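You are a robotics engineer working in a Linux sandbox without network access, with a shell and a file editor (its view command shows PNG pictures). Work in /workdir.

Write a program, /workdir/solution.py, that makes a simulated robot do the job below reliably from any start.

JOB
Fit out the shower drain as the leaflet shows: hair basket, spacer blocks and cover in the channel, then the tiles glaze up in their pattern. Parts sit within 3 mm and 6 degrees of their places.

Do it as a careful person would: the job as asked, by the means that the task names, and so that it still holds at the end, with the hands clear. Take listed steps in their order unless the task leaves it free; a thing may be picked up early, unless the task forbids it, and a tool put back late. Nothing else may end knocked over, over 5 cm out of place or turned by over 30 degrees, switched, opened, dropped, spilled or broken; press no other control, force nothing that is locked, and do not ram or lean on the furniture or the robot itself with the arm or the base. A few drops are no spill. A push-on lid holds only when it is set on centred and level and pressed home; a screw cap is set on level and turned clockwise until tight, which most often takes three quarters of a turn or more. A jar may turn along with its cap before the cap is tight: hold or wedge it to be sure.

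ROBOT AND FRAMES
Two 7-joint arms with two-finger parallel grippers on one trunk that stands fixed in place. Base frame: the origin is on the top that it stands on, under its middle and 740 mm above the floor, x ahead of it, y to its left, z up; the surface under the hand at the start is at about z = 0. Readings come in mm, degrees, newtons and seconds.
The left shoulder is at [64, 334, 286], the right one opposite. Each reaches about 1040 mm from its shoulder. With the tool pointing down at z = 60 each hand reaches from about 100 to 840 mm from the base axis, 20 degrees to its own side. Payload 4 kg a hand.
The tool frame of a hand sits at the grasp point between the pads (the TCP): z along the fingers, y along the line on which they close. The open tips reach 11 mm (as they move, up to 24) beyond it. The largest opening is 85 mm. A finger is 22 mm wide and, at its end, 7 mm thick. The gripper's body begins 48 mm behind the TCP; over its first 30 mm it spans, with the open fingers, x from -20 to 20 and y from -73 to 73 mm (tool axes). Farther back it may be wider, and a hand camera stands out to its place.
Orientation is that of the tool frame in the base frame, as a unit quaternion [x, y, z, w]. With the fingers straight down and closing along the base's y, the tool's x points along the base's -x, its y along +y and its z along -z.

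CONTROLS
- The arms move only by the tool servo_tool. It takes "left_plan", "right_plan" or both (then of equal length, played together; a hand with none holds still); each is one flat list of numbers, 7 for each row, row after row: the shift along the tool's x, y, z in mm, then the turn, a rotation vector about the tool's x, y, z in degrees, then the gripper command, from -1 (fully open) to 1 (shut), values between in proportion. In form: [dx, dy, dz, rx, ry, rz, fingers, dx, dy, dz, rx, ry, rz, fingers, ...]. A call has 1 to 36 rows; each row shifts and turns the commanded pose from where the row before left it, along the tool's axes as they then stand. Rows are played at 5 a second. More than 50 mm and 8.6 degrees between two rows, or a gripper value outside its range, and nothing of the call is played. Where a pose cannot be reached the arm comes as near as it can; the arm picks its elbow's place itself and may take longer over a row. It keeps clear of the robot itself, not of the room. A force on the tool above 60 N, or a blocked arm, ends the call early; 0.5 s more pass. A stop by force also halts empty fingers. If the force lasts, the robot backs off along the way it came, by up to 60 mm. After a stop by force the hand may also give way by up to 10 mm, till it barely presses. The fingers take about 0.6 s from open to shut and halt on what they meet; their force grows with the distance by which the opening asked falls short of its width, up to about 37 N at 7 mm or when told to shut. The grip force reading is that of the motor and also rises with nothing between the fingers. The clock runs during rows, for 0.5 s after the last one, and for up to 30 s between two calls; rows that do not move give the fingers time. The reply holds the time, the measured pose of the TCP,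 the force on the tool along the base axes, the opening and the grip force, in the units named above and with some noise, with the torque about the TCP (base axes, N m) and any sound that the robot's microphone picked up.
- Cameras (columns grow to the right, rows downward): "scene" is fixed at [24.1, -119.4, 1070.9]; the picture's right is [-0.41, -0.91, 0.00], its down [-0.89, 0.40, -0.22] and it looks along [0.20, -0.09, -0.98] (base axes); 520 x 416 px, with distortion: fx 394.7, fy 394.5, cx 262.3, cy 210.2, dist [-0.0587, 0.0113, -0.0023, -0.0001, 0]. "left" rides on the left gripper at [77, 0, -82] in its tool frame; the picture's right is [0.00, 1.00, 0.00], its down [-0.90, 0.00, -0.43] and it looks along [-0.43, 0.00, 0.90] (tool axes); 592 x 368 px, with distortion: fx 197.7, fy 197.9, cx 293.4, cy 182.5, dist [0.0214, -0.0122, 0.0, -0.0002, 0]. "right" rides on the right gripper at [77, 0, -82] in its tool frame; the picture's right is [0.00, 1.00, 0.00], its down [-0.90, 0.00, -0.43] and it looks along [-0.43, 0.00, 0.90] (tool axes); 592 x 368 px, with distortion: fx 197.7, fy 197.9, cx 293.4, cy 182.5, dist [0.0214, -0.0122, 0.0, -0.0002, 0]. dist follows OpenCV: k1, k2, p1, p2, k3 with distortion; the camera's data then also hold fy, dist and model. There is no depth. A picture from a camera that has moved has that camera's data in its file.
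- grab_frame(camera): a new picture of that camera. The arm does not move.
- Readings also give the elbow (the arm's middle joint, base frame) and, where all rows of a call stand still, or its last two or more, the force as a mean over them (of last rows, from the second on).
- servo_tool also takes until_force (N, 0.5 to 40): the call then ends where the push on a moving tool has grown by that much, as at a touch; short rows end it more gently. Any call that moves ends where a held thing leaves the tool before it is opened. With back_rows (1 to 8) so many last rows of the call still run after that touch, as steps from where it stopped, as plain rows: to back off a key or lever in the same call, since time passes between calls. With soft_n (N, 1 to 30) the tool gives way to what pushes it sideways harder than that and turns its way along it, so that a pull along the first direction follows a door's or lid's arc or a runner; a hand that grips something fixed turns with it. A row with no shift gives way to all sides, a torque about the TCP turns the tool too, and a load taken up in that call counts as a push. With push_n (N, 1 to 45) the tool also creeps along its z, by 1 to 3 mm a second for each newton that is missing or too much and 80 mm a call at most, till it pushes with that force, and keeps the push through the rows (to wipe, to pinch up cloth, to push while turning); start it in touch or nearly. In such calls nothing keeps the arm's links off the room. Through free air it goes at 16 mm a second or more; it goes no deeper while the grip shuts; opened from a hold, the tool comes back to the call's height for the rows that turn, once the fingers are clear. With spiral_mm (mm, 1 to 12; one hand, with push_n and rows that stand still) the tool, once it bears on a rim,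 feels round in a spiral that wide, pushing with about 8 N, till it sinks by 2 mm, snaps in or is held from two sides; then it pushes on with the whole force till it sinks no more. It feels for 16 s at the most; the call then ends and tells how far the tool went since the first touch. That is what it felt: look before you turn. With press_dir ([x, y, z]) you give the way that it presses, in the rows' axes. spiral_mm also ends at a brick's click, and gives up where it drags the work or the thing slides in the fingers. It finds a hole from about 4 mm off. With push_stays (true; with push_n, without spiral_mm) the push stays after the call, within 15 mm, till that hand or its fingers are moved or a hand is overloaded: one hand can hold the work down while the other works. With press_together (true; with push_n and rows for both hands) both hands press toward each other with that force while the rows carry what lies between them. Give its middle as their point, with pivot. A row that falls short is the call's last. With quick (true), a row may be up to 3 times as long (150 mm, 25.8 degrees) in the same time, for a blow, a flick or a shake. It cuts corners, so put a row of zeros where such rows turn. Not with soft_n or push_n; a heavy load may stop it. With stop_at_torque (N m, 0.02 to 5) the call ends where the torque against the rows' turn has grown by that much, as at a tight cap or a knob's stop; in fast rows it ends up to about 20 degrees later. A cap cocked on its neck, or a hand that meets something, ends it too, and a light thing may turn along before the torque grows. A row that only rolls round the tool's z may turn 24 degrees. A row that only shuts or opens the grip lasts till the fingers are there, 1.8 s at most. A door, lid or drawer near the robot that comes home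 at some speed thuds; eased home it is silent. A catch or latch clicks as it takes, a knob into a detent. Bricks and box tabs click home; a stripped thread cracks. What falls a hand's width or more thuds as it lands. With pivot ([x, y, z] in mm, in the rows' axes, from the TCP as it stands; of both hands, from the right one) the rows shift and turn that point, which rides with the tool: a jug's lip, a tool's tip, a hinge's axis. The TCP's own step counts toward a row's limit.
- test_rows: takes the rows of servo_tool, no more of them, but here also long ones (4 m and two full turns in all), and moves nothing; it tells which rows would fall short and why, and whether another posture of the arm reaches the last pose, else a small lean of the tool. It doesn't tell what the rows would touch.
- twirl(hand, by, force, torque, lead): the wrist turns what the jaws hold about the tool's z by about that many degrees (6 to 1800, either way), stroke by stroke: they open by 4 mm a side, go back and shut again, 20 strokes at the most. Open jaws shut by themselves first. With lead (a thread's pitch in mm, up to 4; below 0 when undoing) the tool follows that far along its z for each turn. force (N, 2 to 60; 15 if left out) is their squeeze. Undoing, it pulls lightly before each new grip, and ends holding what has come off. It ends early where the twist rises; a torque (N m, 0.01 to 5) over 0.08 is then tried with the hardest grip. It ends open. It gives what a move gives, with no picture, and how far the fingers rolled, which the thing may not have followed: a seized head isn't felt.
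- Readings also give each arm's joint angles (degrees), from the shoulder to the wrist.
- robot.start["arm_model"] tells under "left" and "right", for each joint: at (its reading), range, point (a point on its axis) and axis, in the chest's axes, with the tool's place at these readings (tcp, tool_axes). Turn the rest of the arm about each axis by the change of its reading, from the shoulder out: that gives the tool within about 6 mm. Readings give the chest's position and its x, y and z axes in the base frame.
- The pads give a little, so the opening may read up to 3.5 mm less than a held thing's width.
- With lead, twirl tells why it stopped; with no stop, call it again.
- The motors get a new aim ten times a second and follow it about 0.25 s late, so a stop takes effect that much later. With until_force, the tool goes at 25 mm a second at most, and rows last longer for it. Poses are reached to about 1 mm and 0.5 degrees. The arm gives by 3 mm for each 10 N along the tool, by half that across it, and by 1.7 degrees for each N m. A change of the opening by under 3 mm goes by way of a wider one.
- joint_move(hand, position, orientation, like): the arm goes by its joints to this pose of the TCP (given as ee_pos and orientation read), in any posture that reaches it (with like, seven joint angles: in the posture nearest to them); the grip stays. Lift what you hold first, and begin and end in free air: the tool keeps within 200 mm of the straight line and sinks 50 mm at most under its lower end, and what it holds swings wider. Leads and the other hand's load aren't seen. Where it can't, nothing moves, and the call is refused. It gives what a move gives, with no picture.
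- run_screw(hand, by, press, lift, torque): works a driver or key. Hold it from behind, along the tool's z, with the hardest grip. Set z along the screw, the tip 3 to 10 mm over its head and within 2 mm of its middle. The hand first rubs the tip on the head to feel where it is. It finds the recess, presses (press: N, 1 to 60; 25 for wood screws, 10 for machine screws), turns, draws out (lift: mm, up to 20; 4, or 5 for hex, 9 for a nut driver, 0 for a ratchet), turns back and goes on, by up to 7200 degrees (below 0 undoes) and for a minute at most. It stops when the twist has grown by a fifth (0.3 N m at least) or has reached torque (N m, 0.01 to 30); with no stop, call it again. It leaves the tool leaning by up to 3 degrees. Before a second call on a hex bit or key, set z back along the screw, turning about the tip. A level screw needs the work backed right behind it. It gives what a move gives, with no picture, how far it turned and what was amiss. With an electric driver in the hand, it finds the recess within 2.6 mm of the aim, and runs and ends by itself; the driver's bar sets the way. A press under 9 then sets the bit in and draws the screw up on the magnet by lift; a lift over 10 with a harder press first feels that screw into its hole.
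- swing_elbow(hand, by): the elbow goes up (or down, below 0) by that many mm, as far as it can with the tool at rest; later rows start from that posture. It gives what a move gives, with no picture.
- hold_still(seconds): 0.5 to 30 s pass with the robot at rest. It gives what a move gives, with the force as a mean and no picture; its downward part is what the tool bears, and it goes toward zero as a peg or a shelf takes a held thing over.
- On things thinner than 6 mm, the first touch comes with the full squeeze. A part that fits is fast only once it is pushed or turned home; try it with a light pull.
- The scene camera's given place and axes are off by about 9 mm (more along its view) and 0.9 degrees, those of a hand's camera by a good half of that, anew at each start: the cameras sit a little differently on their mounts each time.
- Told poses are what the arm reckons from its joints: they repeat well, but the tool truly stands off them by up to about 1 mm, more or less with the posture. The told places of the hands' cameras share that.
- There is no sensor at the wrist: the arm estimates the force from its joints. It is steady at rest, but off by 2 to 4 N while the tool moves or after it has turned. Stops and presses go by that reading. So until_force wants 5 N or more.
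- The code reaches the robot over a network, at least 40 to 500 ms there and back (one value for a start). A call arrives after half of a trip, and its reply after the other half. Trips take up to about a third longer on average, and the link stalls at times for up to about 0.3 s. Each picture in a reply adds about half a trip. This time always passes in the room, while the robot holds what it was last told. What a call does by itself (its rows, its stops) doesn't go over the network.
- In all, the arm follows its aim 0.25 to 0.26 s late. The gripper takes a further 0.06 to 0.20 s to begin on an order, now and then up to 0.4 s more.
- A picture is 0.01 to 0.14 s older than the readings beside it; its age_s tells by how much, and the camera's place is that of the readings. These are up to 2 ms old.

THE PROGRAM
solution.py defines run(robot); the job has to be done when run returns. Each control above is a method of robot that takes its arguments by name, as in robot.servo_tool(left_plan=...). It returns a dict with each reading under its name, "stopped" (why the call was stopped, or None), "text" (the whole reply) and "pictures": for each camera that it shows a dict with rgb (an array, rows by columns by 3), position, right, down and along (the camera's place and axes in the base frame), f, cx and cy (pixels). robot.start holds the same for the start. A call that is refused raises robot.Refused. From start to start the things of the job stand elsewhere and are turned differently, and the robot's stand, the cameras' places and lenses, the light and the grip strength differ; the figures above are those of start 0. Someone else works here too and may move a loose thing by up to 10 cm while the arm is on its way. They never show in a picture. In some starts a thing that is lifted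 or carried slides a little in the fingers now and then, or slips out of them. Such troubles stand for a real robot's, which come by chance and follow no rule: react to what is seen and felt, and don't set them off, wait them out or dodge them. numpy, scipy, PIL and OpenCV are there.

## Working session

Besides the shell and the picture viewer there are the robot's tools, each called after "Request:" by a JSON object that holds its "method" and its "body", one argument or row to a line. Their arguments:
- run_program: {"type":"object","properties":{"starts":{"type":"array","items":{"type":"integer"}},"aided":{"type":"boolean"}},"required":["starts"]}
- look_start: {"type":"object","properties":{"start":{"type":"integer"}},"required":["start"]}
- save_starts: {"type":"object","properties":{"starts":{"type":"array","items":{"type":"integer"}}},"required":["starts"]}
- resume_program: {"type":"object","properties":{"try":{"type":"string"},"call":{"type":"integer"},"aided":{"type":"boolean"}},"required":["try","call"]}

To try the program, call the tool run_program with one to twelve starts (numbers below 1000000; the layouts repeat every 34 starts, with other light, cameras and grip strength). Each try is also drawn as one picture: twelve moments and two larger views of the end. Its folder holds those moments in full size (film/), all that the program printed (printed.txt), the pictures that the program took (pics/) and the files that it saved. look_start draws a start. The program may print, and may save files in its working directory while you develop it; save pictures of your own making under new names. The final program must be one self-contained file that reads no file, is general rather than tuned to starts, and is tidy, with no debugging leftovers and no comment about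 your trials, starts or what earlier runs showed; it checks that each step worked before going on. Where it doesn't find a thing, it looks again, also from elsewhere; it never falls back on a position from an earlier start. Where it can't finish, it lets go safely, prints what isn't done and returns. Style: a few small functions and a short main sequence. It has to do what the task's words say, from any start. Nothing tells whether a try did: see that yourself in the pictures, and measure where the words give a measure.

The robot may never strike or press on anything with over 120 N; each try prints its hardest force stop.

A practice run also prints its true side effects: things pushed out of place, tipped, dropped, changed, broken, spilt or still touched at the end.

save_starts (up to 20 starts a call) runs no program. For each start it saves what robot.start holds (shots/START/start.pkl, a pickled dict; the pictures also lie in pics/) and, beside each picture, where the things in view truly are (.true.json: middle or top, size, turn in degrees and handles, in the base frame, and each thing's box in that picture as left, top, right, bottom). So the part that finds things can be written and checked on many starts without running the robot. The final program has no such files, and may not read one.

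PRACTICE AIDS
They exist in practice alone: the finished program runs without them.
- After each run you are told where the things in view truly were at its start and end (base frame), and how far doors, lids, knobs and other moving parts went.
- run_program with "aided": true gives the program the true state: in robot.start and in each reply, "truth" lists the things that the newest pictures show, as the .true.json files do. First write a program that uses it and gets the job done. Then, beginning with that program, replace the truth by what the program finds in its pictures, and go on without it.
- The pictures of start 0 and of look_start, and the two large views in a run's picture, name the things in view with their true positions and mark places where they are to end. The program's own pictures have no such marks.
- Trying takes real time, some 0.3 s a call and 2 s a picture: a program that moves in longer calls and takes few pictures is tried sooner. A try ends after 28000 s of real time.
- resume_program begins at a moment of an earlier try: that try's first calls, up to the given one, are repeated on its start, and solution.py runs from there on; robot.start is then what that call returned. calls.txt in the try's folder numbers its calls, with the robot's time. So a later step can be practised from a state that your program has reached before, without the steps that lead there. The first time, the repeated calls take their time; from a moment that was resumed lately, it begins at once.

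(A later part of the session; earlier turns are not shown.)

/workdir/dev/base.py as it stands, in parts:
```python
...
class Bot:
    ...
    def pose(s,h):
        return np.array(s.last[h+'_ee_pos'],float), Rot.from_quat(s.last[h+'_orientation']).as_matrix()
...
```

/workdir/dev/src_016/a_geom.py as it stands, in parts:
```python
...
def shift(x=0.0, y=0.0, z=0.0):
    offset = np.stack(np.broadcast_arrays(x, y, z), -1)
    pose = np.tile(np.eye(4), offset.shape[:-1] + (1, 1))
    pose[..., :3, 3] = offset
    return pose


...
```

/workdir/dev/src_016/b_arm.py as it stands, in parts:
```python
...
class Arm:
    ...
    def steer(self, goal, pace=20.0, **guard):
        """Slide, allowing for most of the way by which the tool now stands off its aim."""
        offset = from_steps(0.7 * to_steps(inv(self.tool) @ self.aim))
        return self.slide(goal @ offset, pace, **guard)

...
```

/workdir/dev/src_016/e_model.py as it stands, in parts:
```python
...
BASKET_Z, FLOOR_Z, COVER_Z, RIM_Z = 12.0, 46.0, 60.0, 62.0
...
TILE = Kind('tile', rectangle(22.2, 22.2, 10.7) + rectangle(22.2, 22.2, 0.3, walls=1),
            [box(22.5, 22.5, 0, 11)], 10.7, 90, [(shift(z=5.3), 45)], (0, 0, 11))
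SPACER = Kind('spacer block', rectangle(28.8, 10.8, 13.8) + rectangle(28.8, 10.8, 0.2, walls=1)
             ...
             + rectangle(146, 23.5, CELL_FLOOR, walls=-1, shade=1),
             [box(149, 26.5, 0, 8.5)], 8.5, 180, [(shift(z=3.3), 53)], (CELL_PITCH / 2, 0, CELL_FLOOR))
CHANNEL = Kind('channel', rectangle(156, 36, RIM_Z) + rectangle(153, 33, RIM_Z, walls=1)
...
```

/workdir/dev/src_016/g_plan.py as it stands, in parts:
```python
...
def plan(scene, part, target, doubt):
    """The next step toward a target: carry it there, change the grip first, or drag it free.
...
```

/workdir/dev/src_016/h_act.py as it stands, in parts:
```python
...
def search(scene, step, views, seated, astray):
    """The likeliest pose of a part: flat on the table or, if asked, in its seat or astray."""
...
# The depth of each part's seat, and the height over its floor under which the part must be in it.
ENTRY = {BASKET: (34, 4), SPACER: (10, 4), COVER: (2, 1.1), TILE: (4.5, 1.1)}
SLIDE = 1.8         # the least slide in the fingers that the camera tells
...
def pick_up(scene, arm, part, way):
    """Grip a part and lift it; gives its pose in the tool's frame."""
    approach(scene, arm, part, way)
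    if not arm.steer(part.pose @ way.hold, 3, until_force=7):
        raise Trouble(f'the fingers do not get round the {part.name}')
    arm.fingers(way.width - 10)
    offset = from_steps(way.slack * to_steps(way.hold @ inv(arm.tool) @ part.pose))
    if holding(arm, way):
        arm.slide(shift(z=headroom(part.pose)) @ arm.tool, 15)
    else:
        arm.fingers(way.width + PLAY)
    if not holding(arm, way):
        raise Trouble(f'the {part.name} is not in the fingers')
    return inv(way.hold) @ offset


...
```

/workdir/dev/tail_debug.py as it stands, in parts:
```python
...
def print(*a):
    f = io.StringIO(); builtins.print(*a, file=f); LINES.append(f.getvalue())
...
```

```bash
cd /workdir; cat > dev/t44.py <<'E'
import glob,re,sys
for f in sorted(glob.glob(sys.argv[1]+'*/dbg.txt')):
    L=open(f).read().split('\n'); plan=''; cur=None; out=[]
    for l in L:
        if ' PLAN ' in l: plan=re.search(r'(left|right) tilt (\S+)',l)
        m=re.search(r'v(\d+) held (.*?) \(([-\d.]+) ([-\d.]+) ([-\d.]+).*dx \[(.*?)\] ?(TRUE \[.*?\] \S+ tilt \S+)?',l)
        if m: cur=['v'+m[1]+' '+m[2].split()[-1]+' '+plan[1][0]+plan[2]+' (%s %s %s) %s'%(m[3],m[4],m[5],m[7]),[]]; out.append(cur)
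        m=re.search(r'TRY \d+ . .* up (\S+) gauge \[(.*?)\]',l)
        if m: cur[1].append((float(m[1]),[round(float(x),1) for x in m[2].split()]))
    print(f.split('/')[1],' '.join('%.1f'%c[1][0][0] for c in out if len(c[1])==1 and 'tile' in c[0]))
    for c in out:
        if len(c[1])>1: print('   ',c[0],' '.join('%.1f'%u+('(%.1f,%.1f)'%tuple(g[:2]) if i<5 else '') for i,(u,g) in enumerate(c[1])))
E
python3 dev/t44.py runs/016
```

```text
016_start102 0.3 -0.2 0.2 -0.3 0.1 -0.1
    v82 tile l-10 (296.7 -361.0 100.2) TRUE [296.0, -360.0, 104.0] 180.0 tilt 3 4.8(-0.2,0.1) 5.9(1.3,-0.4) 3.1(-2.0,0.3) 13.9(-0.2,1.6) 3.1(-1.0,-1.2) 7.4 2.7 7.4 6.4 11.5 2.9
016_start175 -0.1 -0.1 0.1 -0.2 0.2
    v93 tile r0 (195.8 -59.7 99.8) TRUE [196.0, -59.0, 106.0] 0.0 tilt 1 4.1(-0.9,0.6) 2.5(1.5,-0.0) 6.8(-1.1,0.2) 6.4(-0.3,1.6) 2.3(0.1,-1.0) 6.6 7.0 4.9 6.8 4.8 6.8
    v118 tile r0 (195.9 -59.5 100.0) TRUE [196.0, -59.0, 106.0] 0.0 tilt 1 4.2(-0.3,0.1) -0.1(2.0,-0.3)
    v136 tile l17 (193.9 -304.6 99.2) TRUE [194.0, -304.0, 103.0] 0.0 tilt 3 2.5(0.1,0.0) 3.6(1.9,0.5) 3.2(-1.2,-0.4) 2.9(0.3,1.3) 3.1(0.1,-1.0) 5.0 6.4 6.4 6.4 4.7 6.0
    v146 tile l-10 (194.9 -305.1 99.9) TRUE [196.0, -304.0, 104.0] 0.0 tilt 3 2.2(-0.4,-0.0) 3.1(1.0,-0.4) 6.5(-1.4,-1.1) 3.3(0.9,0.6) 2.3(-0.3,-1.1) 6.2 6.1 3.6 6.1 3.7 6.1
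016_start316 6.1 -0.1 0.0 -0.3
    v70 tile l0 (195.3 -358.2 100.1) TRUE [195.0, -358.0, 105.0] 0.0 tilt 2 1.6(0.5,0.0) 1.8(0.8,0.1) 1.6(-0.9,-0.1) 1.8(-0.1,1.1) 9.4(-0.3,-1.3) 6.4 5.2 4.4 3.0 4.5 2.9
    v113 tile l0 (195.7 -309.5 100.0) TRUE [195.0, -310.0, 105.0] -89.0 tilt 0 17.3(0.5,0.0) 2.8(1.3,-0.3) -0.2(-1.4,-0.1)
    v126 tile l-17 (196.5 -456.9 100.0) TRUE [196.0, -457.0, 104.0] -90.0 tilt 4 2.9(-1.1,-0.3) 2.8(1.0,-0.1) 1.8(-2.0,-0.6) 3.2(1.1,1.4) 5.1(-0.7,-1.1) 3.9 5.2 3.9 0.9
    v145 tile r10 (195.3 -508.3 99.7) TRUE [195.0, -507.0, 103.0] -90.0 tilt 2 2.1(-0.5,-0.0) 4.6(1.8,-0.3) 2.0(-1.4,-0.1) 6.4(-0.7,1.6) 1.9(-0.7,-1.1) 6.3 2.2 3.6 2.2 11.6 7.0
    v155 tile r10 (195.5 -506.6 100.2) TRUE [196.0, -507.0, 106.0] -90.0 tilt 0 4.4(0.3,-0.1) -0.2(1.2,0.2)
016_start403 0.0 0.4 0.2 0.1 -0.3 -0.1 0.1
016_start433 0.0 -0.1 -0.1 0.2 0.1 -0.1
016_start480 -0.3 -0.2 0.1 0.4 0.0
    v50 tile r17 (294.7 -457.5 99.5) TRUE [295.0, -458.0, 105.0] 0.0 tilt 0 2.7(-0.8,-0.3) 0.1(0.6,0.1)
    v58 tile r10 (294.1 -507.0 100.1) TRUE [294.0, -508.0, 106.0] 0.0 tilt 0 2.8(-0.8,0.3) 0.0(1.7,-0.1)
016_start50 -0.0 0.2 -0.4 -0.2 0.3
    v70 tile r24 (294.6 -357.5 99.8) TRUE [295.0, -358.0, 106.0] -180.0 tilt 0 2.7(-0.7,0.6) -0.2(1.2,-0.0)
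    v90 tile r10 (294.6 -456.7 100.2) TRUE [295.0, -457.0, 103.0] -180.0 tilt 7 3.4(-0.8,-0.2) 2.6(1.2,-0.1) 4.2(-1.0,-0.3) 1.9(-0.1,1.4) 6.1(-0.3,-1.5) 1.6 6.4 6.2 4.4 3.0 5.2
    v100 tile r10 (293.8 -456.8 100.1) TRUE [294.0, -457.0, 104.0] -180.0 tilt 4 3.2(0.1,-0.4) 4.5(0.9,0.0) 1.4(-1.6,0.3) 1.5(-0.1,1.2) 6.0(0.4,-0.9) 3.5 6.0 5.8 1.5 3.0 2.4
016_start530 0.6 -0.2 -0.0 -0.1 -0.2 0.2
    v38 block l10 (219.5 -9.7 99.8) TRUE [220.0, -10.0, 107.0] -180.0 tilt 0 17.6(-0.5,-0.1) -0.1(1.2,-0.0)
016_start570 0.2 0.1 -0.2 -0.1 -0.1 -0.3
    v49 tile r10 (294.9 -508.7 100.0) TRUE [295.0, -508.0, 106.0] 0.0 tilt 0 4.3(-0.3,-1.0) 2.7(1.4,0.4) -0.4(-1.0,-0.6)
016_start611 0.4 0.1 0.0 -0.1 0.2 -0.2 0.3
016_start633 0.2 -0.0 -0.2 0.2 0.0
    v84 tile r0 (296.0 -506.5 99.9) TRUE [296.0, -506.0, 105.0] 180.0 tilt 0 3.8(-0.3,-0.8) 2.6(1.0,-0.2) 4.9(-1.5,0.9) 0.1(0.3,1.4)
016_start659 -0.3 0.3 -0.0 -0.1 0.3 -0.3 0.2
```

```bash
cd /workdir; python3 - <<'E'
p='dev/src/e_model.py'
s=open(p).read()
s=s.replace("[(shift(z=5.3), 45)]","[(shift(z=3.4), 45)]").replace("[(shift(z=3.3), 53)]","[(shift(z=2.5), 53)]")
open(p,'w').write(s)
p='dev/src/h_act.py'
s=open(p).read()
s=s.replace("TILE: (4.5, 1.1)}","TILE: (4.5, 1.75)}")
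s=s.replace("""    if not arm.steer(part.pose @ way.hold, 3, until_force=7):
""","""    over_walls = 2.0 * (part.kind is TILE and part.pose[2, 3] > COVER_Z)
    if not arm.steer(shift(z=over_walls) @ part.pose @ way.hold, 3, until_force=7):
""")
open(p,'w').write(s)
E
dev/build.sh dev/tail_debug.py; sed -i 's/\[:400\])$/[:250])/' dev/tail_debug.py; dev/build.sh dev/tail_debug.py; cat dev/t41.py
```

```text
1508 solution.py
1508 solution.py
# kinematic dry run: planner + router on truth layouts; args: seed, layouts
exec(open('/workdir/dev/t9.py').read().split("if __name__")[0])
seed=int(sys.argv[1]); LOGS=[]
def _swing(self,q): 
    T=forward(self.hand,q)[3]; self.shared[self.hand+'_joint angles']=q; self.shared[self.hand+'_ee_pos']=T[:3,3]; self.shared[self.hand+'_orientation']=Rotation.from_matrix(T[:3,:3]).as_quat(); self.aim=T; return True
Arm.swing=_swing
Arm.slide=lambda self,goal,pace=0,**k: _swing(self,inverse(self.hand,goal)[0])
def _f(self,o): self.asked=o; self.shared[self.hand+'_opening']=o
Arm.fingers=_f
class V_: camera=shift(400,0,900)
Scene.look=lambda self,arm: V_
holding=lambda *a: True
recognise=lambda *a,**k: True
fit=lambda kind,pose,*a,**k: pose
def lower(arm,pose,entry): arm.slide(pose); return 0
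def find_again(scene,step): pass
_route=route
def route(hand,a,b,*r):
    t=time.time(); w=_route(hand,a,b,*r); t=time.time()-t
    if w is None: pickle.dump((hand,a,b,r[0],[(x.pose,x.half,x.radius) for x in r[1]]),open('/tmp/noroute%d.pkl'%st,'wb'))
    if w is None: LOGS.append('NOROUTE(%s %s>%s %.0fs)'%(hand[0],forward(hand,a)[3][:3,3].round(),forward(hand,b)[3][:3,3].round(),t))
    elif len(w)>3 or t>3: LOGS.append('[%d %.0fs]'%(len(w),t))
    return w
_adv=advance
def advance(sc,step,c):
    p=step.part; tilt=np.degrees(np.arcsin(-c.hold[2,0]))
    LOGS.append((p.colour if p.kind is TILE else p.kind.name)[0].upper()+':'+(f'{c.hand[0]}{tilt:.0f}' if c.width else f'DRAG[{c.hand[0]}{np.degrees(np.arccos(min(1,-c.hold[2,2]))):.0f} {c.cost:.0f}]')+('x' if c.width==58 else '')+('' if c.final else '>')); _adv(sc,step,c)
_lr=look_round
def look_round(sc,centre,sides,*a):
    v=_lr(sc,centre,sides,*a)
    if 0<len(v)<sides: LOGS.append('FEW%d(%s %s)'%(len(v),a[-1][0][0],np.round(centre)))
    return v
for st in (map(int,sys.argv[2:]) if sys.argv[2:] else range(34)):
    sc=truth_scene(st); LOGS.clear(); t=time.time(); rng=np.random.default_rng(seed*100+st)
    for h in SIDE: _swing(sc.arms[h],inverse(h,PARK[h])[0])
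    steps=leaflet_steps(sc)
    for step in steps:
        p=step.part
        for _ in range(20 if seed else 0):
            a=rng.uniform(0,7); r=rng.uniform(30,100); P=shift(r*np.cos(a),r*np.sin(a))@p.pose@turn('z',rng.uniform(-40,40))
            if room_for(sc,p,P)>8 and P[0,3]>-60 and P[1,3]>sc.things[0].pose[1,3]-200: p.pose=P; break
        try: fit_in(sc,step)
        except Trouble as e: LOGS.append('FAIL(%s %s)'%(e,p.pose[:2,3].round())); p.pose=step.target
    print(st,sc.things[0].pose[:2,3],' '.join(LOGS),'%.0fs'%(time.time()-t),flush=True)
```

Request:
{"method": "run_program", "body": {
  "starts": [102,316,50,175,530,1001,1038,1075,1112,1149,1186,1223],
  "aided": true
}}

```text
start 102: the program ran to its end; ended at 1463 s after 749 calls; force stops 0; side effects: none; picture: runs/017_start102/film.png
truly, at the start (base frame, mm): hair basket middle [81.0, -224.0, 23.0], turned 68.0 degrees; spacer block middle [-27.0, -207.0, 7.0], turned 151.0 degrees; spacer block middle [215.0, -435.0, 7.0], turned -101.0 degrees; drain cover middle [424.0, -447.0, 4.0], turned 85.0 degrees; blue mosaic tile middle [429.0, -127.0, 6.0], turned -116.0 degrees; white mosaic tile middle [362.0, -235.0, 6.0], turned 175.0 degrees; green mosaic tile middle [300.0, -162.0, 6.0], turned 90.0 degrees; green mosaic tile middle [200.0, -219.0, 6.0], turned -92.0 degrees; white mosaic tile middle [242.0, -49.0, 6.0], turned 73.0 degrees; blue mosaic tile middle [446.0, -224.0, 6.0], turned 26.0 degrees; jet leaflet middle [594.0, 137.0, 133.0], turned -90.0 degrees; chrome trim ring middle [425.0, 47.0, 17.0], turned -90.0 degrees; drain leaflet middle [594.0, -393.0, 133.0], turned -90.0 degrees; furred jet nozzle middle [340.0, 12.0, 18.0], turned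 -90.0 degrees; retainer nut middle [410.0, 137.0, 11.0], turned -90.0 degrees; white jet nozzle middle [260.0, 12.0, 18.0], turned -90.0 degrees
truly, at the end (base frame, mm): spacer block middle [294.0, -593.0, 53.0], turned 90.0 degrees; spacer block middle [296.0, -374.0, 53.0], turned 90.0 degrees; drain cover middle [295.0, -483.0, 64.0], turned 90.0 degrees; blue mosaic tile middle [429.0, -127.0, 6.0], turned -116.0 degrees; white mosaic tile middle [362.0, -235.0, 6.0], turned 175.0 degrees; green mosaic tile middle [296.0, -508.0, 70.0], turned 0.0 degrees; green mosaic tile middle [294.0, -459.0, 70.0], turned -90.0 degrees; white mosaic tile middle [317.0, -375.0, 74.0], turned -58.0 degrees; blue mosaic tile middle [446.0, -224.0, 6.0], turned 26.0 degrees; red scrap tray middle [290.0, 289.0, 13.0], turned -90.0 degrees; seat ring middle [410.0, 207.0, 5.0], turned -90.0 degrees; retainer nut middle [410.0, 137.0, 11.0], turned -90.0 degrees; jet leaflet middle [594.0, 137.0, 133.0], turned -90.0 degrees
 261.5 TROUBLE the orange spacer block is not where it was
 473.0 TROUBLE the orange spacer block did not come over its place
 555.5 TROUBLE the orange spacer block is not where it was
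 708.9 TROUBLE the cover is not in the fingers
1019.6 TROUBLE the

start 316: the program ran to its end; ended at 860 s after 440 calls; force stops 0; side effects: none; picture: runs/017_start316/film.png
truly, at the start (base frame, mm): hair basket middle [240.0, 1.0, 23.0], turned 42.0 degrees; spacer block middle [57.0, -428.0, 7.0], turned -99.0 degrees; spacer block middle [156.0, -12.0, 7.0], turned 17.0 degrees; drain cover middle [321.0, -452.0, 4.0], turned 75.0 degrees; blue mosaic tile middle [437.0, -28.0, 6.0], turned 104.0 degrees; white mosaic tile middle [22.0, -123.0, 6.0], turned -175.0 degrees; green mosaic tile middle [341.0, -235.0, 6.0], turned 122.0 degrees; green mosaic tile middle [98.0, -160.0, 6.0], turned 125.0 degrees; white mosaic tile middle [189.0, -142.0, 6.0], turned 64.0 degrees; blue mosaic tile middle [337.0, -6.0, 6.0], turned 53.0 degrees; drain leaflet middle [494.0, -293.0, 133.0], turned -90.0 degrees; jet leaflet middle [494.0, 237.0, 133.0], turned -90.0 degrees; chrome trim ring middle [325.0, 147.0, 17.0], turned -90.0 degrees; furred jet nozzle middle [240.0, 112.0, 18.0], turned -90.0 degrees
truly, at the end (base frame, mm): spacer block middle [196.0, -493.0, 53.0], turned 90.0 degrees; spacer block middle [195.0, -273.0, 53.0], turned 90.0 degrees; drain cover middle [195.0, -383.0, 64.0], turned 90.0 degrees; blue mosaic tile middle [195.0, -505.0, 70.0], turned -90.0 degrees; white mosaic tile middle [196.0, -456.0, 70.0], turned -90.0 degrees; green mosaic tile middle [195.0, -408.0, 70.0], turned 90.0 degrees; green mosaic tile middle [195.0, -358.0, 70.0], turned 90.0 degrees; white mosaic tile middle [195.0, -309.0, 70.0], turned 90.0 degrees; blue mosaic tile middle [194.0, -260.0, 70.0], turned 0.0 degrees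; jet leaflet middle [494.0, 237.0, 133.0], turned -90.0 degrees; retainer nut middle [310.0, 237.0, 11.0], turned -90.0 degrees; seat ring middle [310.0, 307.0, 5.0], turned -90.0 degrees; chrome trim ring middle [325.0, 147.0, 17.0], turned -90.0 degrees; red scrap tray middle [190.0, 389.0, 13.0], turned -90.0 degrees; furred jet nozzle middle [240.0, 112.0, 18.0], turned -90.0 degrees
channel (194.7 -383.1 0.0 | -90.0) views 86 t  860.0

start 50: the program ran to its end; ended at 1118 s after 580 calls; force stops 0; side effects: none; picture: runs/017_start50/film.png
truly, at the start (base frame, mm): hair basket middle [255.0, 56.0, 23.0], turned -80.0 degrees; spacer block middle [234.0, -64.0, 7.0], turned -123.0 degrees; spacer block middle [235.0, -399.0, 7.0], turned -175.0 degrees; drain cover middle [406.0, -396.0, 4.0], turned -88.0 degrees; blue mosaic tile middle [387.0, -57.0, 6.0], turned -66.0 degrees; white mosaic tile middle [238.0, -139.0, 6.0], turned -38.0 degrees; green mosaic tile middle [172.0, -430.0, 6.0], turned -159.0 degrees; green mosaic tile middle [92.0, -120.0, 6.0], turned -40.0 degrees; white mosaic tile middle [350.0, -166.0, 6.0], turned 79.0 degrees; blue mosaic tile middle [397.0, 38.0, 6.0], turned -11.0 degrees; drain leaflet middle [567.0, -284.0, 133.0], turned -87.0 degrees; lift rod middle [625.0, -920.0, 65.0], turned -90.0 degrees; chrome trim ring middle [425.0, 147.0, 17.0], turned -90.0 degrees; red cartridge middle [520.0, -920.0, 35.0], turned -90.0 degrees; furred jet nozzle middle [340.0, 112.0, 18.0], turned -90.0 degrees; tall trim bell middle [370.0, -905.0, 18.0], turned -90.0 degrees
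truly, at the end (base frame, mm): spacer block middle [294.0, -493.0, 53.0], turned -90.0 degrees; spacer block middle [296.0, -274.0, 53.0], turned -90.0 degrees; drain cover middle [295.0, -383.0, 64.0], turned -90.0 degrees; blue mosaic tile middle [295.0, -260.0, 70.0], turned -90.0 degrees; white mosaic tile middle [295.0, -458.0, 70.0], turned -180.0 degrees; green mosaic tile middle [295.0, -408.0, 70.0], turned -180.0 degrees; green mosaic tile middle [295.0, -358.0, 70.0], turned -90.0 degrees; white mosaic tile middle [295.0, -310.0, 70.0], turned 90.0 degrees; blue mosaic tile middle [296.0, -505.0, 70.0], turned 180.0 degrees; retainer nut middle [410.0, 237.0, 11.0], turned -90.0 degrees; seat ring middle [410.0, 307.0, 5.0], turned -90.0 degrees; red scrap tray middle [290.0, 389.0, 13.0], turned -90.0 degrees; jet leaflet middle [594.0, 237.0, 133.0], turned -90.0 degrees; chrome trim ring middle [425.0, 147.0, 17.0], turned -90.0 degrees; furred jet nozzle middle [340.0, 112.0, 18.0], turned -90.0 degrees; white jet nozzle middle [260.0, 112.0, 18.0], turned -90.0 degrees
 740.2 TROUBLE the green tile does not go down into its place
channel (294.4 -382.9 0.0 | -90.0) views 102 t 1118.2

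start 175: the program ran to its end; ended at 1182 s after 572 calls; force stops 0; side effects: none; picture: runs/017_start175/film.png
truly, at the start (base frame, mm): hair basket middle [5.0, 136.0, 23.0], turned -8.0 degrees; spacer block middle [28.0, -135.0, 7.0], turned -3.0 degrees; spacer block middle [99.0, -46.0, 7.0], turned -17.0 degrees; drain cover middle [309.0, -227.0, 4.0], turned -92.0 degrees; blue mosaic tile middle [264.0, 45.0, 6.0], turned -83.0 degrees; white mosaic tile middle [100.0, 106.0, 6.0], turned 137.0 degrees; green mosaic tile middle [255.0, 244.0, 6.0], turned 79.0 degrees; green mosaic tile middle [-8.0, 208.0, 6.0], turned 112.0 degrees; white mosaic tile middle [341.0, -22.0, 6.0], turned 12.0 degrees; blue mosaic tile middle [290.0, 142.0, 6.0], turned 57.0 degrees; drain leaflet middle [488.0, -101.0, 133.0], turned -90.0 degrees; jet leaflet middle [494.0, 437.0, 133.0], turned -90.0 degrees; chrome trim ring middle [325.0, 347.0, 17.0], turned -90.0 degrees; furred jet nozzle middle [240.0, 312.0, 18.0], turned -90.0 degrees; retainer nut middle [310.0, 437.0, 11.0], turned -90.0 degrees; white jet nozzle middle [160.0, 312.0, 18.0], turned -90.0 degrees
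truly, at the end (base frame, mm): spacer block middle [195.0, -294.0, 53.0], turned 90.0 degrees; spacer block middle [196.0, -73.0, 53.0], turned 90.0 degrees; drain cover middle [195.0, -183.0, 64.0], turned -90.0 degrees; blue mosaic tile middle [195.0, -306.0, 70.0], turned -90.0 degrees; white mosaic tile middle [195.0, -110.0, 70.0], turned 180.0 degrees; green mosaic tile middle [195.0, -158.0, 70.0], turned 0.0 degrees; green mosaic tile middle [195.0, -208.0, 70.0], turned -90.0 degrees; white mosaic tile middle [195.0, -258.0, 70.0], turned 90.0 degrees; blue mosaic tile middle [195.0, -61.0, 70.0], turned 0.0 degrees; jet leaflet middle [494.0, 437.0, 133.0], turned -90.0 degrees; tall trim bell middle [270.0, -705.0, 18.0], turned -90.0 degrees; chrome trim ring middle [325.0, 347.0, 17.0], turned -90.0 degrees; furred jet nozzle middle [240.0, 312.0, 18.0], turned -90.0 degrees; retainer nut middle [310.0, 437.0, 11.0], turned -90.0 degrees; base ring middle [270.0, -795.0, 4.0], turned -90.0 degrees; white jet nozzle middle [160.0, 312.0, 18.0], turned -90.0 degrees
 884.1 TROUBLE the white tile does not go down into its place
channel (195.3 -183.2 0.0 | -90.0) views 96 t 1182.2

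start 530: the program ran to its end; ended at 1426 s after 722 calls; force stops 0; side effects: none; picture: runs/017_start530/film.png
truly, at the start (base frame, mm): hair basket middle [221.0, -10.0, 23.0], turned -36.0 degrees; spacer block middle [-23.0, -122.0, 7.0], turned 109.0 degrees; spacer block middle [139.0, -268.0, 7.0], turned 156.0 degrees; drain cover middle [364.0, -417.0, 4.0], turned -93.0 degrees; blue mosaic tile middle [395.0, -68.0, 6.0], turned 4.0 degrees; white mosaic tile middle [104.0, -21.0, 6.0], turned -53.0 degrees; green mosaic tile middle [344.0, -158.0, 6.0], turned -127.0 degrees; green mosaic tile middle [318.0, -28.0, 6.0], turned -58.0 degrees; white mosaic tile middle [160.0, -113.0, 6.0], turned 165.0 degrees; blue mosaic tile middle [243.0, -138.0, 6.0], turned -179.0 degrees; drain leaflet middle [527.0, -325.0, 133.0], turned -92.0 degrees; jet leaflet middle [544.0, 187.0, 133.0], turned -90.0 degrees; chrome trim ring middle [375.0, 97.0, 17.0], turned -90.0 degrees; furred jet nozzle middle [290.0, 62.0, 18.0], turned -90.0 degrees; retainer nut middle [360.0, 187.0, 11.0], turned -90.0 degrees; white jet nozzle middle [210.0, 62.0, 18.0], turned -90.0 degrees
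truly, at the end (base frame, mm): spacer block middle [245.0, -323.0, 53.0], turned -90.0 degrees; spacer block middle [245.0, -543.0, 53.0], turned -90.0 degrees; drain cover middle [245.0, -433.0, 64.0], turned -90.0 degrees; blue mosaic tile middle [247.0, -556.0, 70.0], turned -180.0 degrees; white mosaic tile middle [246.0, -507.0, 70.0], turned -180.0 degrees; green mosaic tile middle [245.0, -408.0, 70.0], turned -180.0 degrees; green mosaic tile middle [246.0, -457.0, 70.0], turned 90.0 degrees; white mosaic tile middle [245.0, -359.0, 70.0], turned 90.0 degrees; blue mosaic tile middle [244.0, -311.0, 70.0], turned 91.0 degrees; jet leaflet middle [544.0, 187.0, 133.0], turned -90.0 degrees; seat ring middle [360.0, 257.0, 5.0], turned -90.0 degrees; retainer nut middle [360.0, 187.0, 11.0], turned -90.0 degrees; red scrap tray middle [240.0, 339.0, 13.0], turned -90.0 degrees; chrome trim ring middle [375.0, 97.0, 17.0], turned -90.0 degrees
 682.5 TROUBLE the green tile does not go down into its place
1004.2 TROUBLE the blue tile is not in the fingers
1062.2 TROUBLE the blue tile did not come over its place
channel (245.7 -433.5 0.0 | -90.2) views 125 t 1425.5

start 1001: the program ran to its end; ended at 1038 s after 527 calls; force stops 0; side effects: none; picture: runs/017_start1001/film.png
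truly, at the start (base frame, mm): hair basket middle [236.0, 12.0, 23.0], turned -180.0 degrees; spacer block middle [365.0, -29.0, 7.0], turned -58.0 degrees; spacer block middle [141.0, -215.0, 7.0], turned 145.0 degrees; drain cover middle [365.0, -302.0, 4.0], turned -96.0 degrees; blue mosaic tile middle [309.0, 82.0, 6.0], turned 23.0 degrees; white mosaic tile middle [129.0, 96.0, 6.0], turned -68.0 degrees; green mosaic tile middle [370.0, -104.0, 6.0], turned 37.0 degrees; green mosaic tile middle [105.0, -41.0, 6.0], turned 123.0 degrees; white mosaic tile middle [252.0, -100.0, 6.0], turned 117.0 degrees; blue mosaic tile middle [391.0, 67.0, 6.0], turned -42.0 degrees; drain leaflet middle [531.0, -262.0, 133.0], turned -88.0 degrees; chrome trim ring middle [375.0, 197.0, 17.0], turned -90.0 degrees; jet leaflet middle [544.0, 287.0, 133.0], turned -90.0 degrees; furred jet nozzle middle [290.0, 162.0, 18.0], turned -90.0 degrees
truly, at the end (base frame, mm): spacer block middle [246.0, -224.0, 53.0], turned -90.0 degrees; drain cover middle [245.0, -334.0, 64.0], turned -90.0 degrees; blue mosaic tile middle [246.0, -456.0, 70.0], turned -90.0 degrees; white mosaic tile middle [246.0, -407.0, 70.0], turned 91.0 degrees; green mosaic tile middle [246.0, -310.0, 70.0], turned 0.0 degrees; green mosaic tile middle [246.0, -359.0, 70.0], turned -90.0 degrees; white mosaic tile middle [246.0, -261.0, 70.0], turned 90.0 degrees; blue mosaic tile middle [245.0, -211.0, 70.0], turned -180.0 degrees; jet leaflet middle [544.0, 287.0, 133.0], turned -90.0 degrees; retainer nut middle [360.0, 287.0, 11.0], turned -90.0 degrees; chrome trim ring middle [375.0, 197.0, 17.0], turned -90.0 degrees; seat ring middle [360.0, 357.0, 5.0], turned -90.0 degrees; furred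 jet nozzle middle [290.0, 162.0, 18.0], turned -90.0 degrees; red scrap tray middle [240.0, 439.0, 13.0], turned -90.0 degrees; white jet nozzle middle [210.0, 162.0, 18.0], turned -90.0 degrees; tall trim bell middle [320.0, -855.0, 18.0], turned -90.0 degrees
 668.3 TROUBLE the blue tile does not go down into its place
 803.4 TROUBLE the blue tile is not where it was
channel (245.2 -333.0 0.0 | -90.1) views 90 t 1038.3

start 1038: the program ran to its end; ended at 1216 s after 615 calls; force stops 0; side effects: none; picture: runs/017_start1038/film.png
truly, at the start (base frame, mm): hair basket middle [142.0, -80.0, 23.0], turned 53.0 degrees; spacer block middle [398.0, -182.0, 7.0], turned -103.0 degrees; spacer block middle [192.0, -441.0, 7.0], turned -58.0 degrees; drain cover middle [403.0, -386.0, 4.0], turned -96.0 degrees; blue mosaic tile middle [302.0, 44.0, 6.0], turned -22.0 degrees; white mosaic tile middle [283.0, -55.0, 6.0], turned 61.0 degrees; green mosaic tile middle [369.0, -111.0, 6.0], turned 76.0 degrees; green mosaic tile middle [147.0, -170.0, 6.0], turned 99.0 degrees; white mosaic tile middle [3.0, -103.0, 6.0], turned -159.0 degrees; blue mosaic tile middle [392.0, 39.0, 6.0], turned 15.0 degrees; drain leaflet middle [580.0, -302.0, 133.0], turned -88.0 degrees; chrome trim ring middle [425.0, 147.0, 17.0], turned -90.0 degrees; furred jet nozzle middle [340.0, 112.0, 18.0], turned -90.0 degrees; tall trim bell middle [370.0, -905.0, 18.0], turned -90.0 degrees; lift rod middle [625.0, -920.0, 65.0], turned -90.0 degrees; red cartridge middle [520.0, -920.0, 35.0], turned -90.0 degrees
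truly, at the end (base frame, mm): spacer block middle [296.0, -273.0, 53.0], turned -90.0 degrees; drain cover middle [295.0, -383.0, 64.0], turned 90.0 degrees; blue mosaic tile middle [296.0, -261.0, 70.0], turned -90.0 degrees; white mosaic tile middle [295.0, -310.0, 70.0], turned 90.0 degrees; green mosaic tile middle [295.0, -407.0, 70.0], turned 0.0 degrees; green mosaic tile middle [295.0, -360.0, 70.0], turned -180.0 degrees; white mosaic tile middle [295.0, -456.0, 70.0], turned 90.0 degrees; blue mosaic tile middle [295.0, -506.0, 70.0], turned -90.0 degrees; retainer nut middle [410.0, 237.0, 11.0], turned -90.0 degrees; seat ring middle [410.0, 307.0, 5.0], turned -90.0 degrees; red scrap tray middle [290.0, 389.0, 13.0], turned -90.0 degrees; jet leaflet middle [594.0, 237.0, 133.0], turned -90.0 degrees; chrome trim ring middle [425.0, 147.0, 17.0], turned -90.0 degrees; furred jet nozzle middle [340.0, 112.0, 18.0], turned -90.0 degrees; white jet nozzle middle [260.0, 112.0, 18.0], turned -90.0 degrees
 622.7 TROUBLE the green tile is not where it was
channel (294.7 -382.8 0.0 | -89.9) views 107 t 1216.3

start 1075: the program ran to its end; ended at 1236 s after 609 calls; force stops 0; side effects: none; picture: runs/017_start1075/film.png
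truly, at the start (base frame, mm): hair basket middle [121.0, -179.0, 23.0], turned -8.0 degrees; spacer block middle [212.0, -127.0, 7.0], turned 19.0 degrees; spacer block middle [205.0, -438.0, 7.0], turned 142.0 degrees; drain cover middle [413.0, -358.0, 4.0], turned -87.0 degrees; blue mosaic tile middle [105.0, 17.0, 6.0], turned 129.0 degrees; white mosaic tile middle [307.0, 8.0, 6.0], turned 66.0 degrees; green mosaic tile middle [445.0, -95.0, 6.0], turned -111.0 degrees; green mosaic tile middle [333.0, -120.0, 6.0], turned -101.0 degrees; white mosaic tile middle [524.0, -77.0, 6.0], turned -120.0 degrees; blue mosaic tile middle [405.0, -22.0, 6.0], turned -10.0 degrees; drain leaflet middle [577.0, -370.0, 133.0], turned -92.0 degrees; chrome trim ring middle [425.0, 147.0, 17.0], turned -90.0 degrees; furred jet nozzle middle [340.0, 112.0, 18.0], turned -90.0 degrees; jet leaflet middle [594.0, 237.0, 133.0], turned -90.0 degrees; white jet nozzle middle [260.0, 112.0, 18.0], turned -90.0 degrees
truly, at the end (base frame, mm): drain cover middle [295.0, -382.0, 64.0], turned -90.0 degrees; blue mosaic tile middle [295.0, -260.0, 70.0], turned 180.0 degrees; white mosaic tile middle [296.0, -456.0, 70.0], turned -90.0 degrees; green mosaic tile middle [295.0, -358.0, 70.0], turned 180.0 degrees; green mosaic tile middle [295.0, -407.0, 70.0], turned 90.0 degrees; white mosaic tile middle [296.0, -308.0, 70.0], turned 180.0 degrees; blue mosaic tile middle [296.0, -505.0, 70.0], turned 180.0 degrees; retainer nut middle [410.0, 237.0, 11.0], turned -90.0 degrees; seat ring middle [410.0, 307.0, 5.0], turned -90.0 degrees; red scrap tray middle [290.0, 389.0, 13.0], turned -90.0 degrees; jet leaflet middle [594.0, 237.0, 133.0], turned -90.0 degrees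; chrome trim ring middle [425.0, 147.0, 17.0], turned -90.0 degrees; furred jet nozzle middle [340.0, 112.0, 18.0], turned -90.0 degrees; white jet nozzle middle [260.0, 112.0, 18.0], turned -90.0 degrees
 850.0 TROUBLE the white tile does not go down into its place
channel (294.6 -382.9 0.0 | -89.9) views 100 t 1236.2

start 1112: the program ran to its end; ended at 839 s after 413 calls; force stops 0; side effects: none; picture: runs/017_start1112/film.png
truly, at the start (base frame, mm): hair basket middle [381.0, 142.0, 23.0], turned 154.0 degrees; spacer block middle [220.0, -4.0, 7.0], turned 136.0 degrees; spacer block middle [157.0, 145.0, 7.0], turned 113.0 degrees; drain cover middle [357.0, -264.0, 4.0], turned -95.0 degrees; blue mosaic tile middle [303.0, 133.0, 6.0], turned -109.0 degrees; white mosaic tile middle [306.0, -16.0, 6.0], turned -85.0 degrees; green mosaic tile middle [379.0, -67.0, 6.0], turned -90.0 degrees; green mosaic tile middle [93.0, -87.0, 6.0], turned 24.0 degrees; white mosaic tile middle [135.0, 41.0, 6.0], turned 154.0 degrees; blue mosaic tile middle [367.0, 58.0, 6.0], turned 82.0 degrees; drain leaflet middle [543.0, -230.0, 133.0], turned -89.0 degrees; jet leaflet middle [544.0, 337.0, 133.0], turned -90.0 degrees; chrome trim ring middle [375.0, 247.0, 17.0], turned -90.0 degrees; furred jet nozzle middle [290.0, 212.0, 18.0], turned -90.0 degrees; retainer nut middle [360.0, 337.0, 11.0], turned -90.0 degrees; white jet nozzle middle [210.0, 212.0, 18.0], turned -90.0 degrees
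truly, at the end (base frame, mm): spacer block middle [245.0, -394.0, 53.0], turned 90.0 degrees; drain cover middle [245.0, -283.0, 64.0], turned -90.0 degrees; blue mosaic tile middle [244.0, -406.0, 70.0], turned 89.0 degrees; white mosaic tile middle [246.0, -209.0, 70.0], turned 180.0 degrees; green mosaic tile middle [246.0, -259.0, 70.0], turned -90.0 degrees; green mosaic tile middle [245.0, -308.0, 70.0], turned 0.0 degrees; white mosaic tile middle [245.0, -357.0, 70.0], turned -91.0 degrees; blue mosaic tile middle [246.0, -160.0, 70.0], turned 0.0 degrees; jet leaflet middle [544.0, 337.0, 133.0], turned -90.0 degrees; chrome trim ring middle [375.0, 247.0, 17.0], turned -90.0 degrees; retainer nut middle [360.0, 337.0, 11.0], turned -90.0 degrees; furred jet nozzle middle [290.0, 212.0, 18.0], turned -90.0 degrees; seat ring middle [360.0, 407.0, 5.0], turned -90.0 degrees; white jet nozzle middle [210.0, 212.0, 18.0], turned -90.0 degrees; tall trim bell middle [320.0, -805.0, 18.0], turned -90.0 degrees; red scrap tray middle [240.0, 489.0, 13.0], turned -90.0 degrees
 567.0 TROUBLE the white tile is not in the fingers
channel (245.1 -283.2 0.0 | -90.0) views 76 t  838.5

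start 1149: the program ran to its end; ended at 1290 s after 607 calls; force stops 0; side effects: none; picture: runs/017_start1149/film.png
truly, at the start (base frame, mm): hair basket middle [442.0, -288.0, 23.0], turned -162.0 degrees; spacer block middle [541.0, -135.0, 7.0], turned -147.0 degrees; spacer block middle [44.0, -183.0, 7.0], turned 142.0 degrees; drain cover middle [406.0, -494.0, 4.0], turned -83.0 degrees; blue mosaic tile middle [247.0, -59.0, 6.0], turned 43.0 degrees; white mosaic tile middle [127.0, -241.0, 6.0], turned 43.0 degrees; green mosaic tile middle [330.0, -130.0, 6.0], turned 100.0 degrees; green mosaic tile middle [409.0, -133.0, 6.0], turned 78.0 degrees; white mosaic tile middle [392.0, -208.0, 6.0], turned -60.0 degrees; blue mosaic tile middle [226.0, -186.0, 6.0], turned 25.0 degrees; drain leaflet middle [591.0, -403.0, 133.0], turned -89.0 degrees; chrome trim ring middle [425.0, 47.0, 17.0], turned -90.0 degrees; jet leaflet middle [594.0, 137.0, 133.0], turned -90.0 degrees; furred jet nozzle middle [340.0, 12.0, 18.0], turned -90.0 degrees; white jet nozzle middle [260.0, 12.0, 18.0], turned -90.0 degrees; retainer nut middle [410.0, 137.0, 11.0], turned -90.0 degrees
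truly, at the end (base frame, mm): spacer block middle [296.0, -374.0, 53.0], turned 90.0 degrees; drain cover middle [296.0, -484.0, 64.0], turned -90.0 degrees; blue mosaic tile middle [296.0, -362.0, 70.0], turned 0.0 degrees; white mosaic tile middle [296.0, -558.0, 70.0], turned 180.0 degrees; green mosaic tile middle [296.0, -508.0, 70.0], turned 0.0 degrees; green mosaic tile middle [296.0, -459.0, 70.0], turned -90.0 degrees; white mosaic tile middle [296.0, -410.0, 70.0], turned -180.0 degrees; blue mosaic tile middle [296.0, -606.0, 70.0], turned -90.0 degrees; red scrap tray middle [290.0, 289.0, 13.0], turned -90.0 degrees; seat ring middle [410.0, 207.0, 5.0], turned -90.0 degrees; retainer nut middle [410.0, 137.0, 11.0], turned -90.0 degrees; jet leaflet middle [594.0, 137.0, 133.0], turned -90.0 degrees
 286.8 TROUBLE the orange spacer block is not in the fingers
 772.5 TROUBLE the white tile does not go down into its place
 960.4 TROUBLE the white tile is not in the fingers
channel (295.1 -483.1 0.0 | -90.0) views 103 t 1289.8

start 1186: the program ran to its end; ended at 985 s after 520 calls; force stops 0; side effects: none; picture: runs/017_start1186/film.png
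truly, at the start (base frame, mm): hair basket middle [215.0, 105.0, 23.0], turned -92.0 degrees; spacer block middle [242.0, 25.0, 7.0], turned 60.0 degrees; spacer block middle [120.0, -48.0, 7.0], turned -75.0 degrees; drain cover middle [367.0, -293.0, 4.0], turned -89.0 degrees; blue mosaic tile middle [77.0, -181.0, 6.0], turned 67.0 degrees; white mosaic tile middle [386.0, 70.0, 6.0], turned 36.0 degrees; green mosaic tile middle [479.0, 58.0, 6.0], turned -107.0 degrees; green mosaic tile middle [273.0, -54.0, 6.0], turned 81.0 degrees; white mosaic tile middle [287.0, 104.0, 6.0], turned -78.0 degrees; blue mosaic tile middle [380.0, -50.0, 6.0], turned 108.0 degrees; drain leaflet middle [539.0, -202.0, 133.0], turned -89.0 degrees; chrome trim ring middle [375.0, 247.0, 17.0], turned -90.0 degrees; jet leaflet middle [544.0, 337.0, 133.0], turned -90.0 degrees; furred jet nozzle middle [290.0, 212.0, 18.0], turned -90.0 degrees; retainer nut middle [360.0, 337.0, 11.0], turned -90.0 degrees; white jet nozzle middle [210.0, 212.0, 18.0], turned -90.0 degrees
truly, at the end (base frame, mm): spacer block middle [246.0, -393.0, 53.0], turned -90.0 degrees; drain cover middle [245.0, -284.0, 64.0], turned -90.0 degrees; blue mosaic tile middle [245.0, -407.0, 70.0], turned 0.0 degrees; white mosaic tile middle [245.0, -357.0, 70.0], turned 0.0 degrees; green mosaic tile middle [245.0, -259.0, 70.0], turned 180.0 degrees; green mosaic tile middle [245.0, -308.0, 70.0], turned 90.0 degrees; white mosaic tile middle [245.0, -210.0, 70.0], turned 90.0 degrees; blue mosaic tile middle [245.0, -161.0, 70.0], turned 90.0 degrees; jet leaflet middle [544.0, 337.0, 133.0], turned -90.0 degrees; chrome trim ring middle [375.0, 247.0, 17.0], turned -90.0 degrees; retainer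 nut middle [360.0, 337.0, 11.0], turned -90.0 degrees; furred jet nozzle middle [290.0, 212.0, 18.0], turned -90.0 degrees; seat ring middle [360.0, 407.0, 5.0], turned -90.0 degrees; white jet nozzle middle [210.0, 212.0, 18.0], turned -90.0 degrees; tall trim bell middle [320.0, -805.0, 18.0], turned -90.0 degrees; red scrap tray middle [240.0, 489.0, 13.0], turned -90.0 degrees
 537.2 TROUBLE the white tile is not where it was
 660.0 TROUBLE the white tile does not go down into its place
channel (245.1 -282.9 0.0 | -90.1) views 86 t  984.6

start 1223: the program ran to its end; ended at 1331 s after 628 calls; force stops 0; side effects: none; picture: runs/017_start1223/film.png
truly, at the start (base frame, mm): hair basket middle [282.0, 39.0, 23.0], turned 96.0 degrees; spacer block middle [66.0, -166.0, 7.0], turned -31.0 degrees; spacer block middle [471.0, -237.0, 7.0], turned -175.0 degrees; drain cover middle [400.0, -404.0, 4.0], turned -93.0 degrees; blue mosaic tile middle [360.0, 4.0, 6.0], turned -162.0 degrees; white mosaic tile middle [130.0, -58.0, 6.0], turned -102.0 degrees; green mosaic tile middle [401.0, -204.0, 6.0], turned 74.0 degrees; green mosaic tile middle [301.0, -129.0, 6.0], turned 160.0 degrees; white mosaic tile middle [158.0, -323.0, 6.0], turned 79.0 degrees; blue mosaic tile middle [441.0, -45.0, 6.0], turned 6.0 degrees; drain leaflet middle [594.0, -293.0, 133.0], turned -90.0 degrees; chrome trim ring middle [425.0, 147.0, 17.0], turned -90.0 degrees; furred jet nozzle middle [340.0, 112.0, 18.0], turned -90.0 degrees; jet leaflet middle [594.0, 237.0, 133.0], turned -90.0 degrees; white jet nozzle middle [260.0, 112.0, 18.0], turned -90.0 degrees
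truly, at the end (base frame, mm): spacer block middle [296.0, -273.0, 53.0], turned -90.0 degrees; spacer block middle [296.0, -493.0, 53.0], turned 90.0 degrees; drain cover middle [296.0, -383.0, 64.0], turned 90.0 degrees; blue mosaic tile middle [295.0, -260.0, 70.0], turned -180.0 degrees; white mosaic tile middle [295.0, -310.0, 70.0], turned -180.0 degrees; green mosaic tile middle [296.0, -359.0, 70.0], turned 0.0 degrees; green mosaic tile middle [296.0, -408.0, 70.0], turned 0.0 degrees; white mosaic tile middle [297.0, -457.0, 70.0], turned -89.0 degrees; blue mosaic tile middle [297.0, -506.0, 70.0], turned -90.0 degrees; retainer nut middle [410.0, 237.0, 11.0], turned -90.0 degrees; seat ring middle [410.0, 307.0, 5.0], turned -90.0 degrees; red scrap tray middle [290.0, 389.0, 13.0], turned -90.0 degrees; jet leaflet middle [594.0, 237.0, 133.0], turned -90.0 degrees; chrome trim ring middle [425.0, 147.0, 17.0], turned -90.0 degrees; furred jet nozzle middle [340.0, 112.0, 18.0], turned -90.0 degrees; white jet nozzle middle [260.0, 112.0, 18.0], turned -90.0 degrees
 958.7 TROUBLE the white tile does not go down into its place
channel (295.5 -382.8 0.0 | -89.8) views 101 t 1330.8
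```

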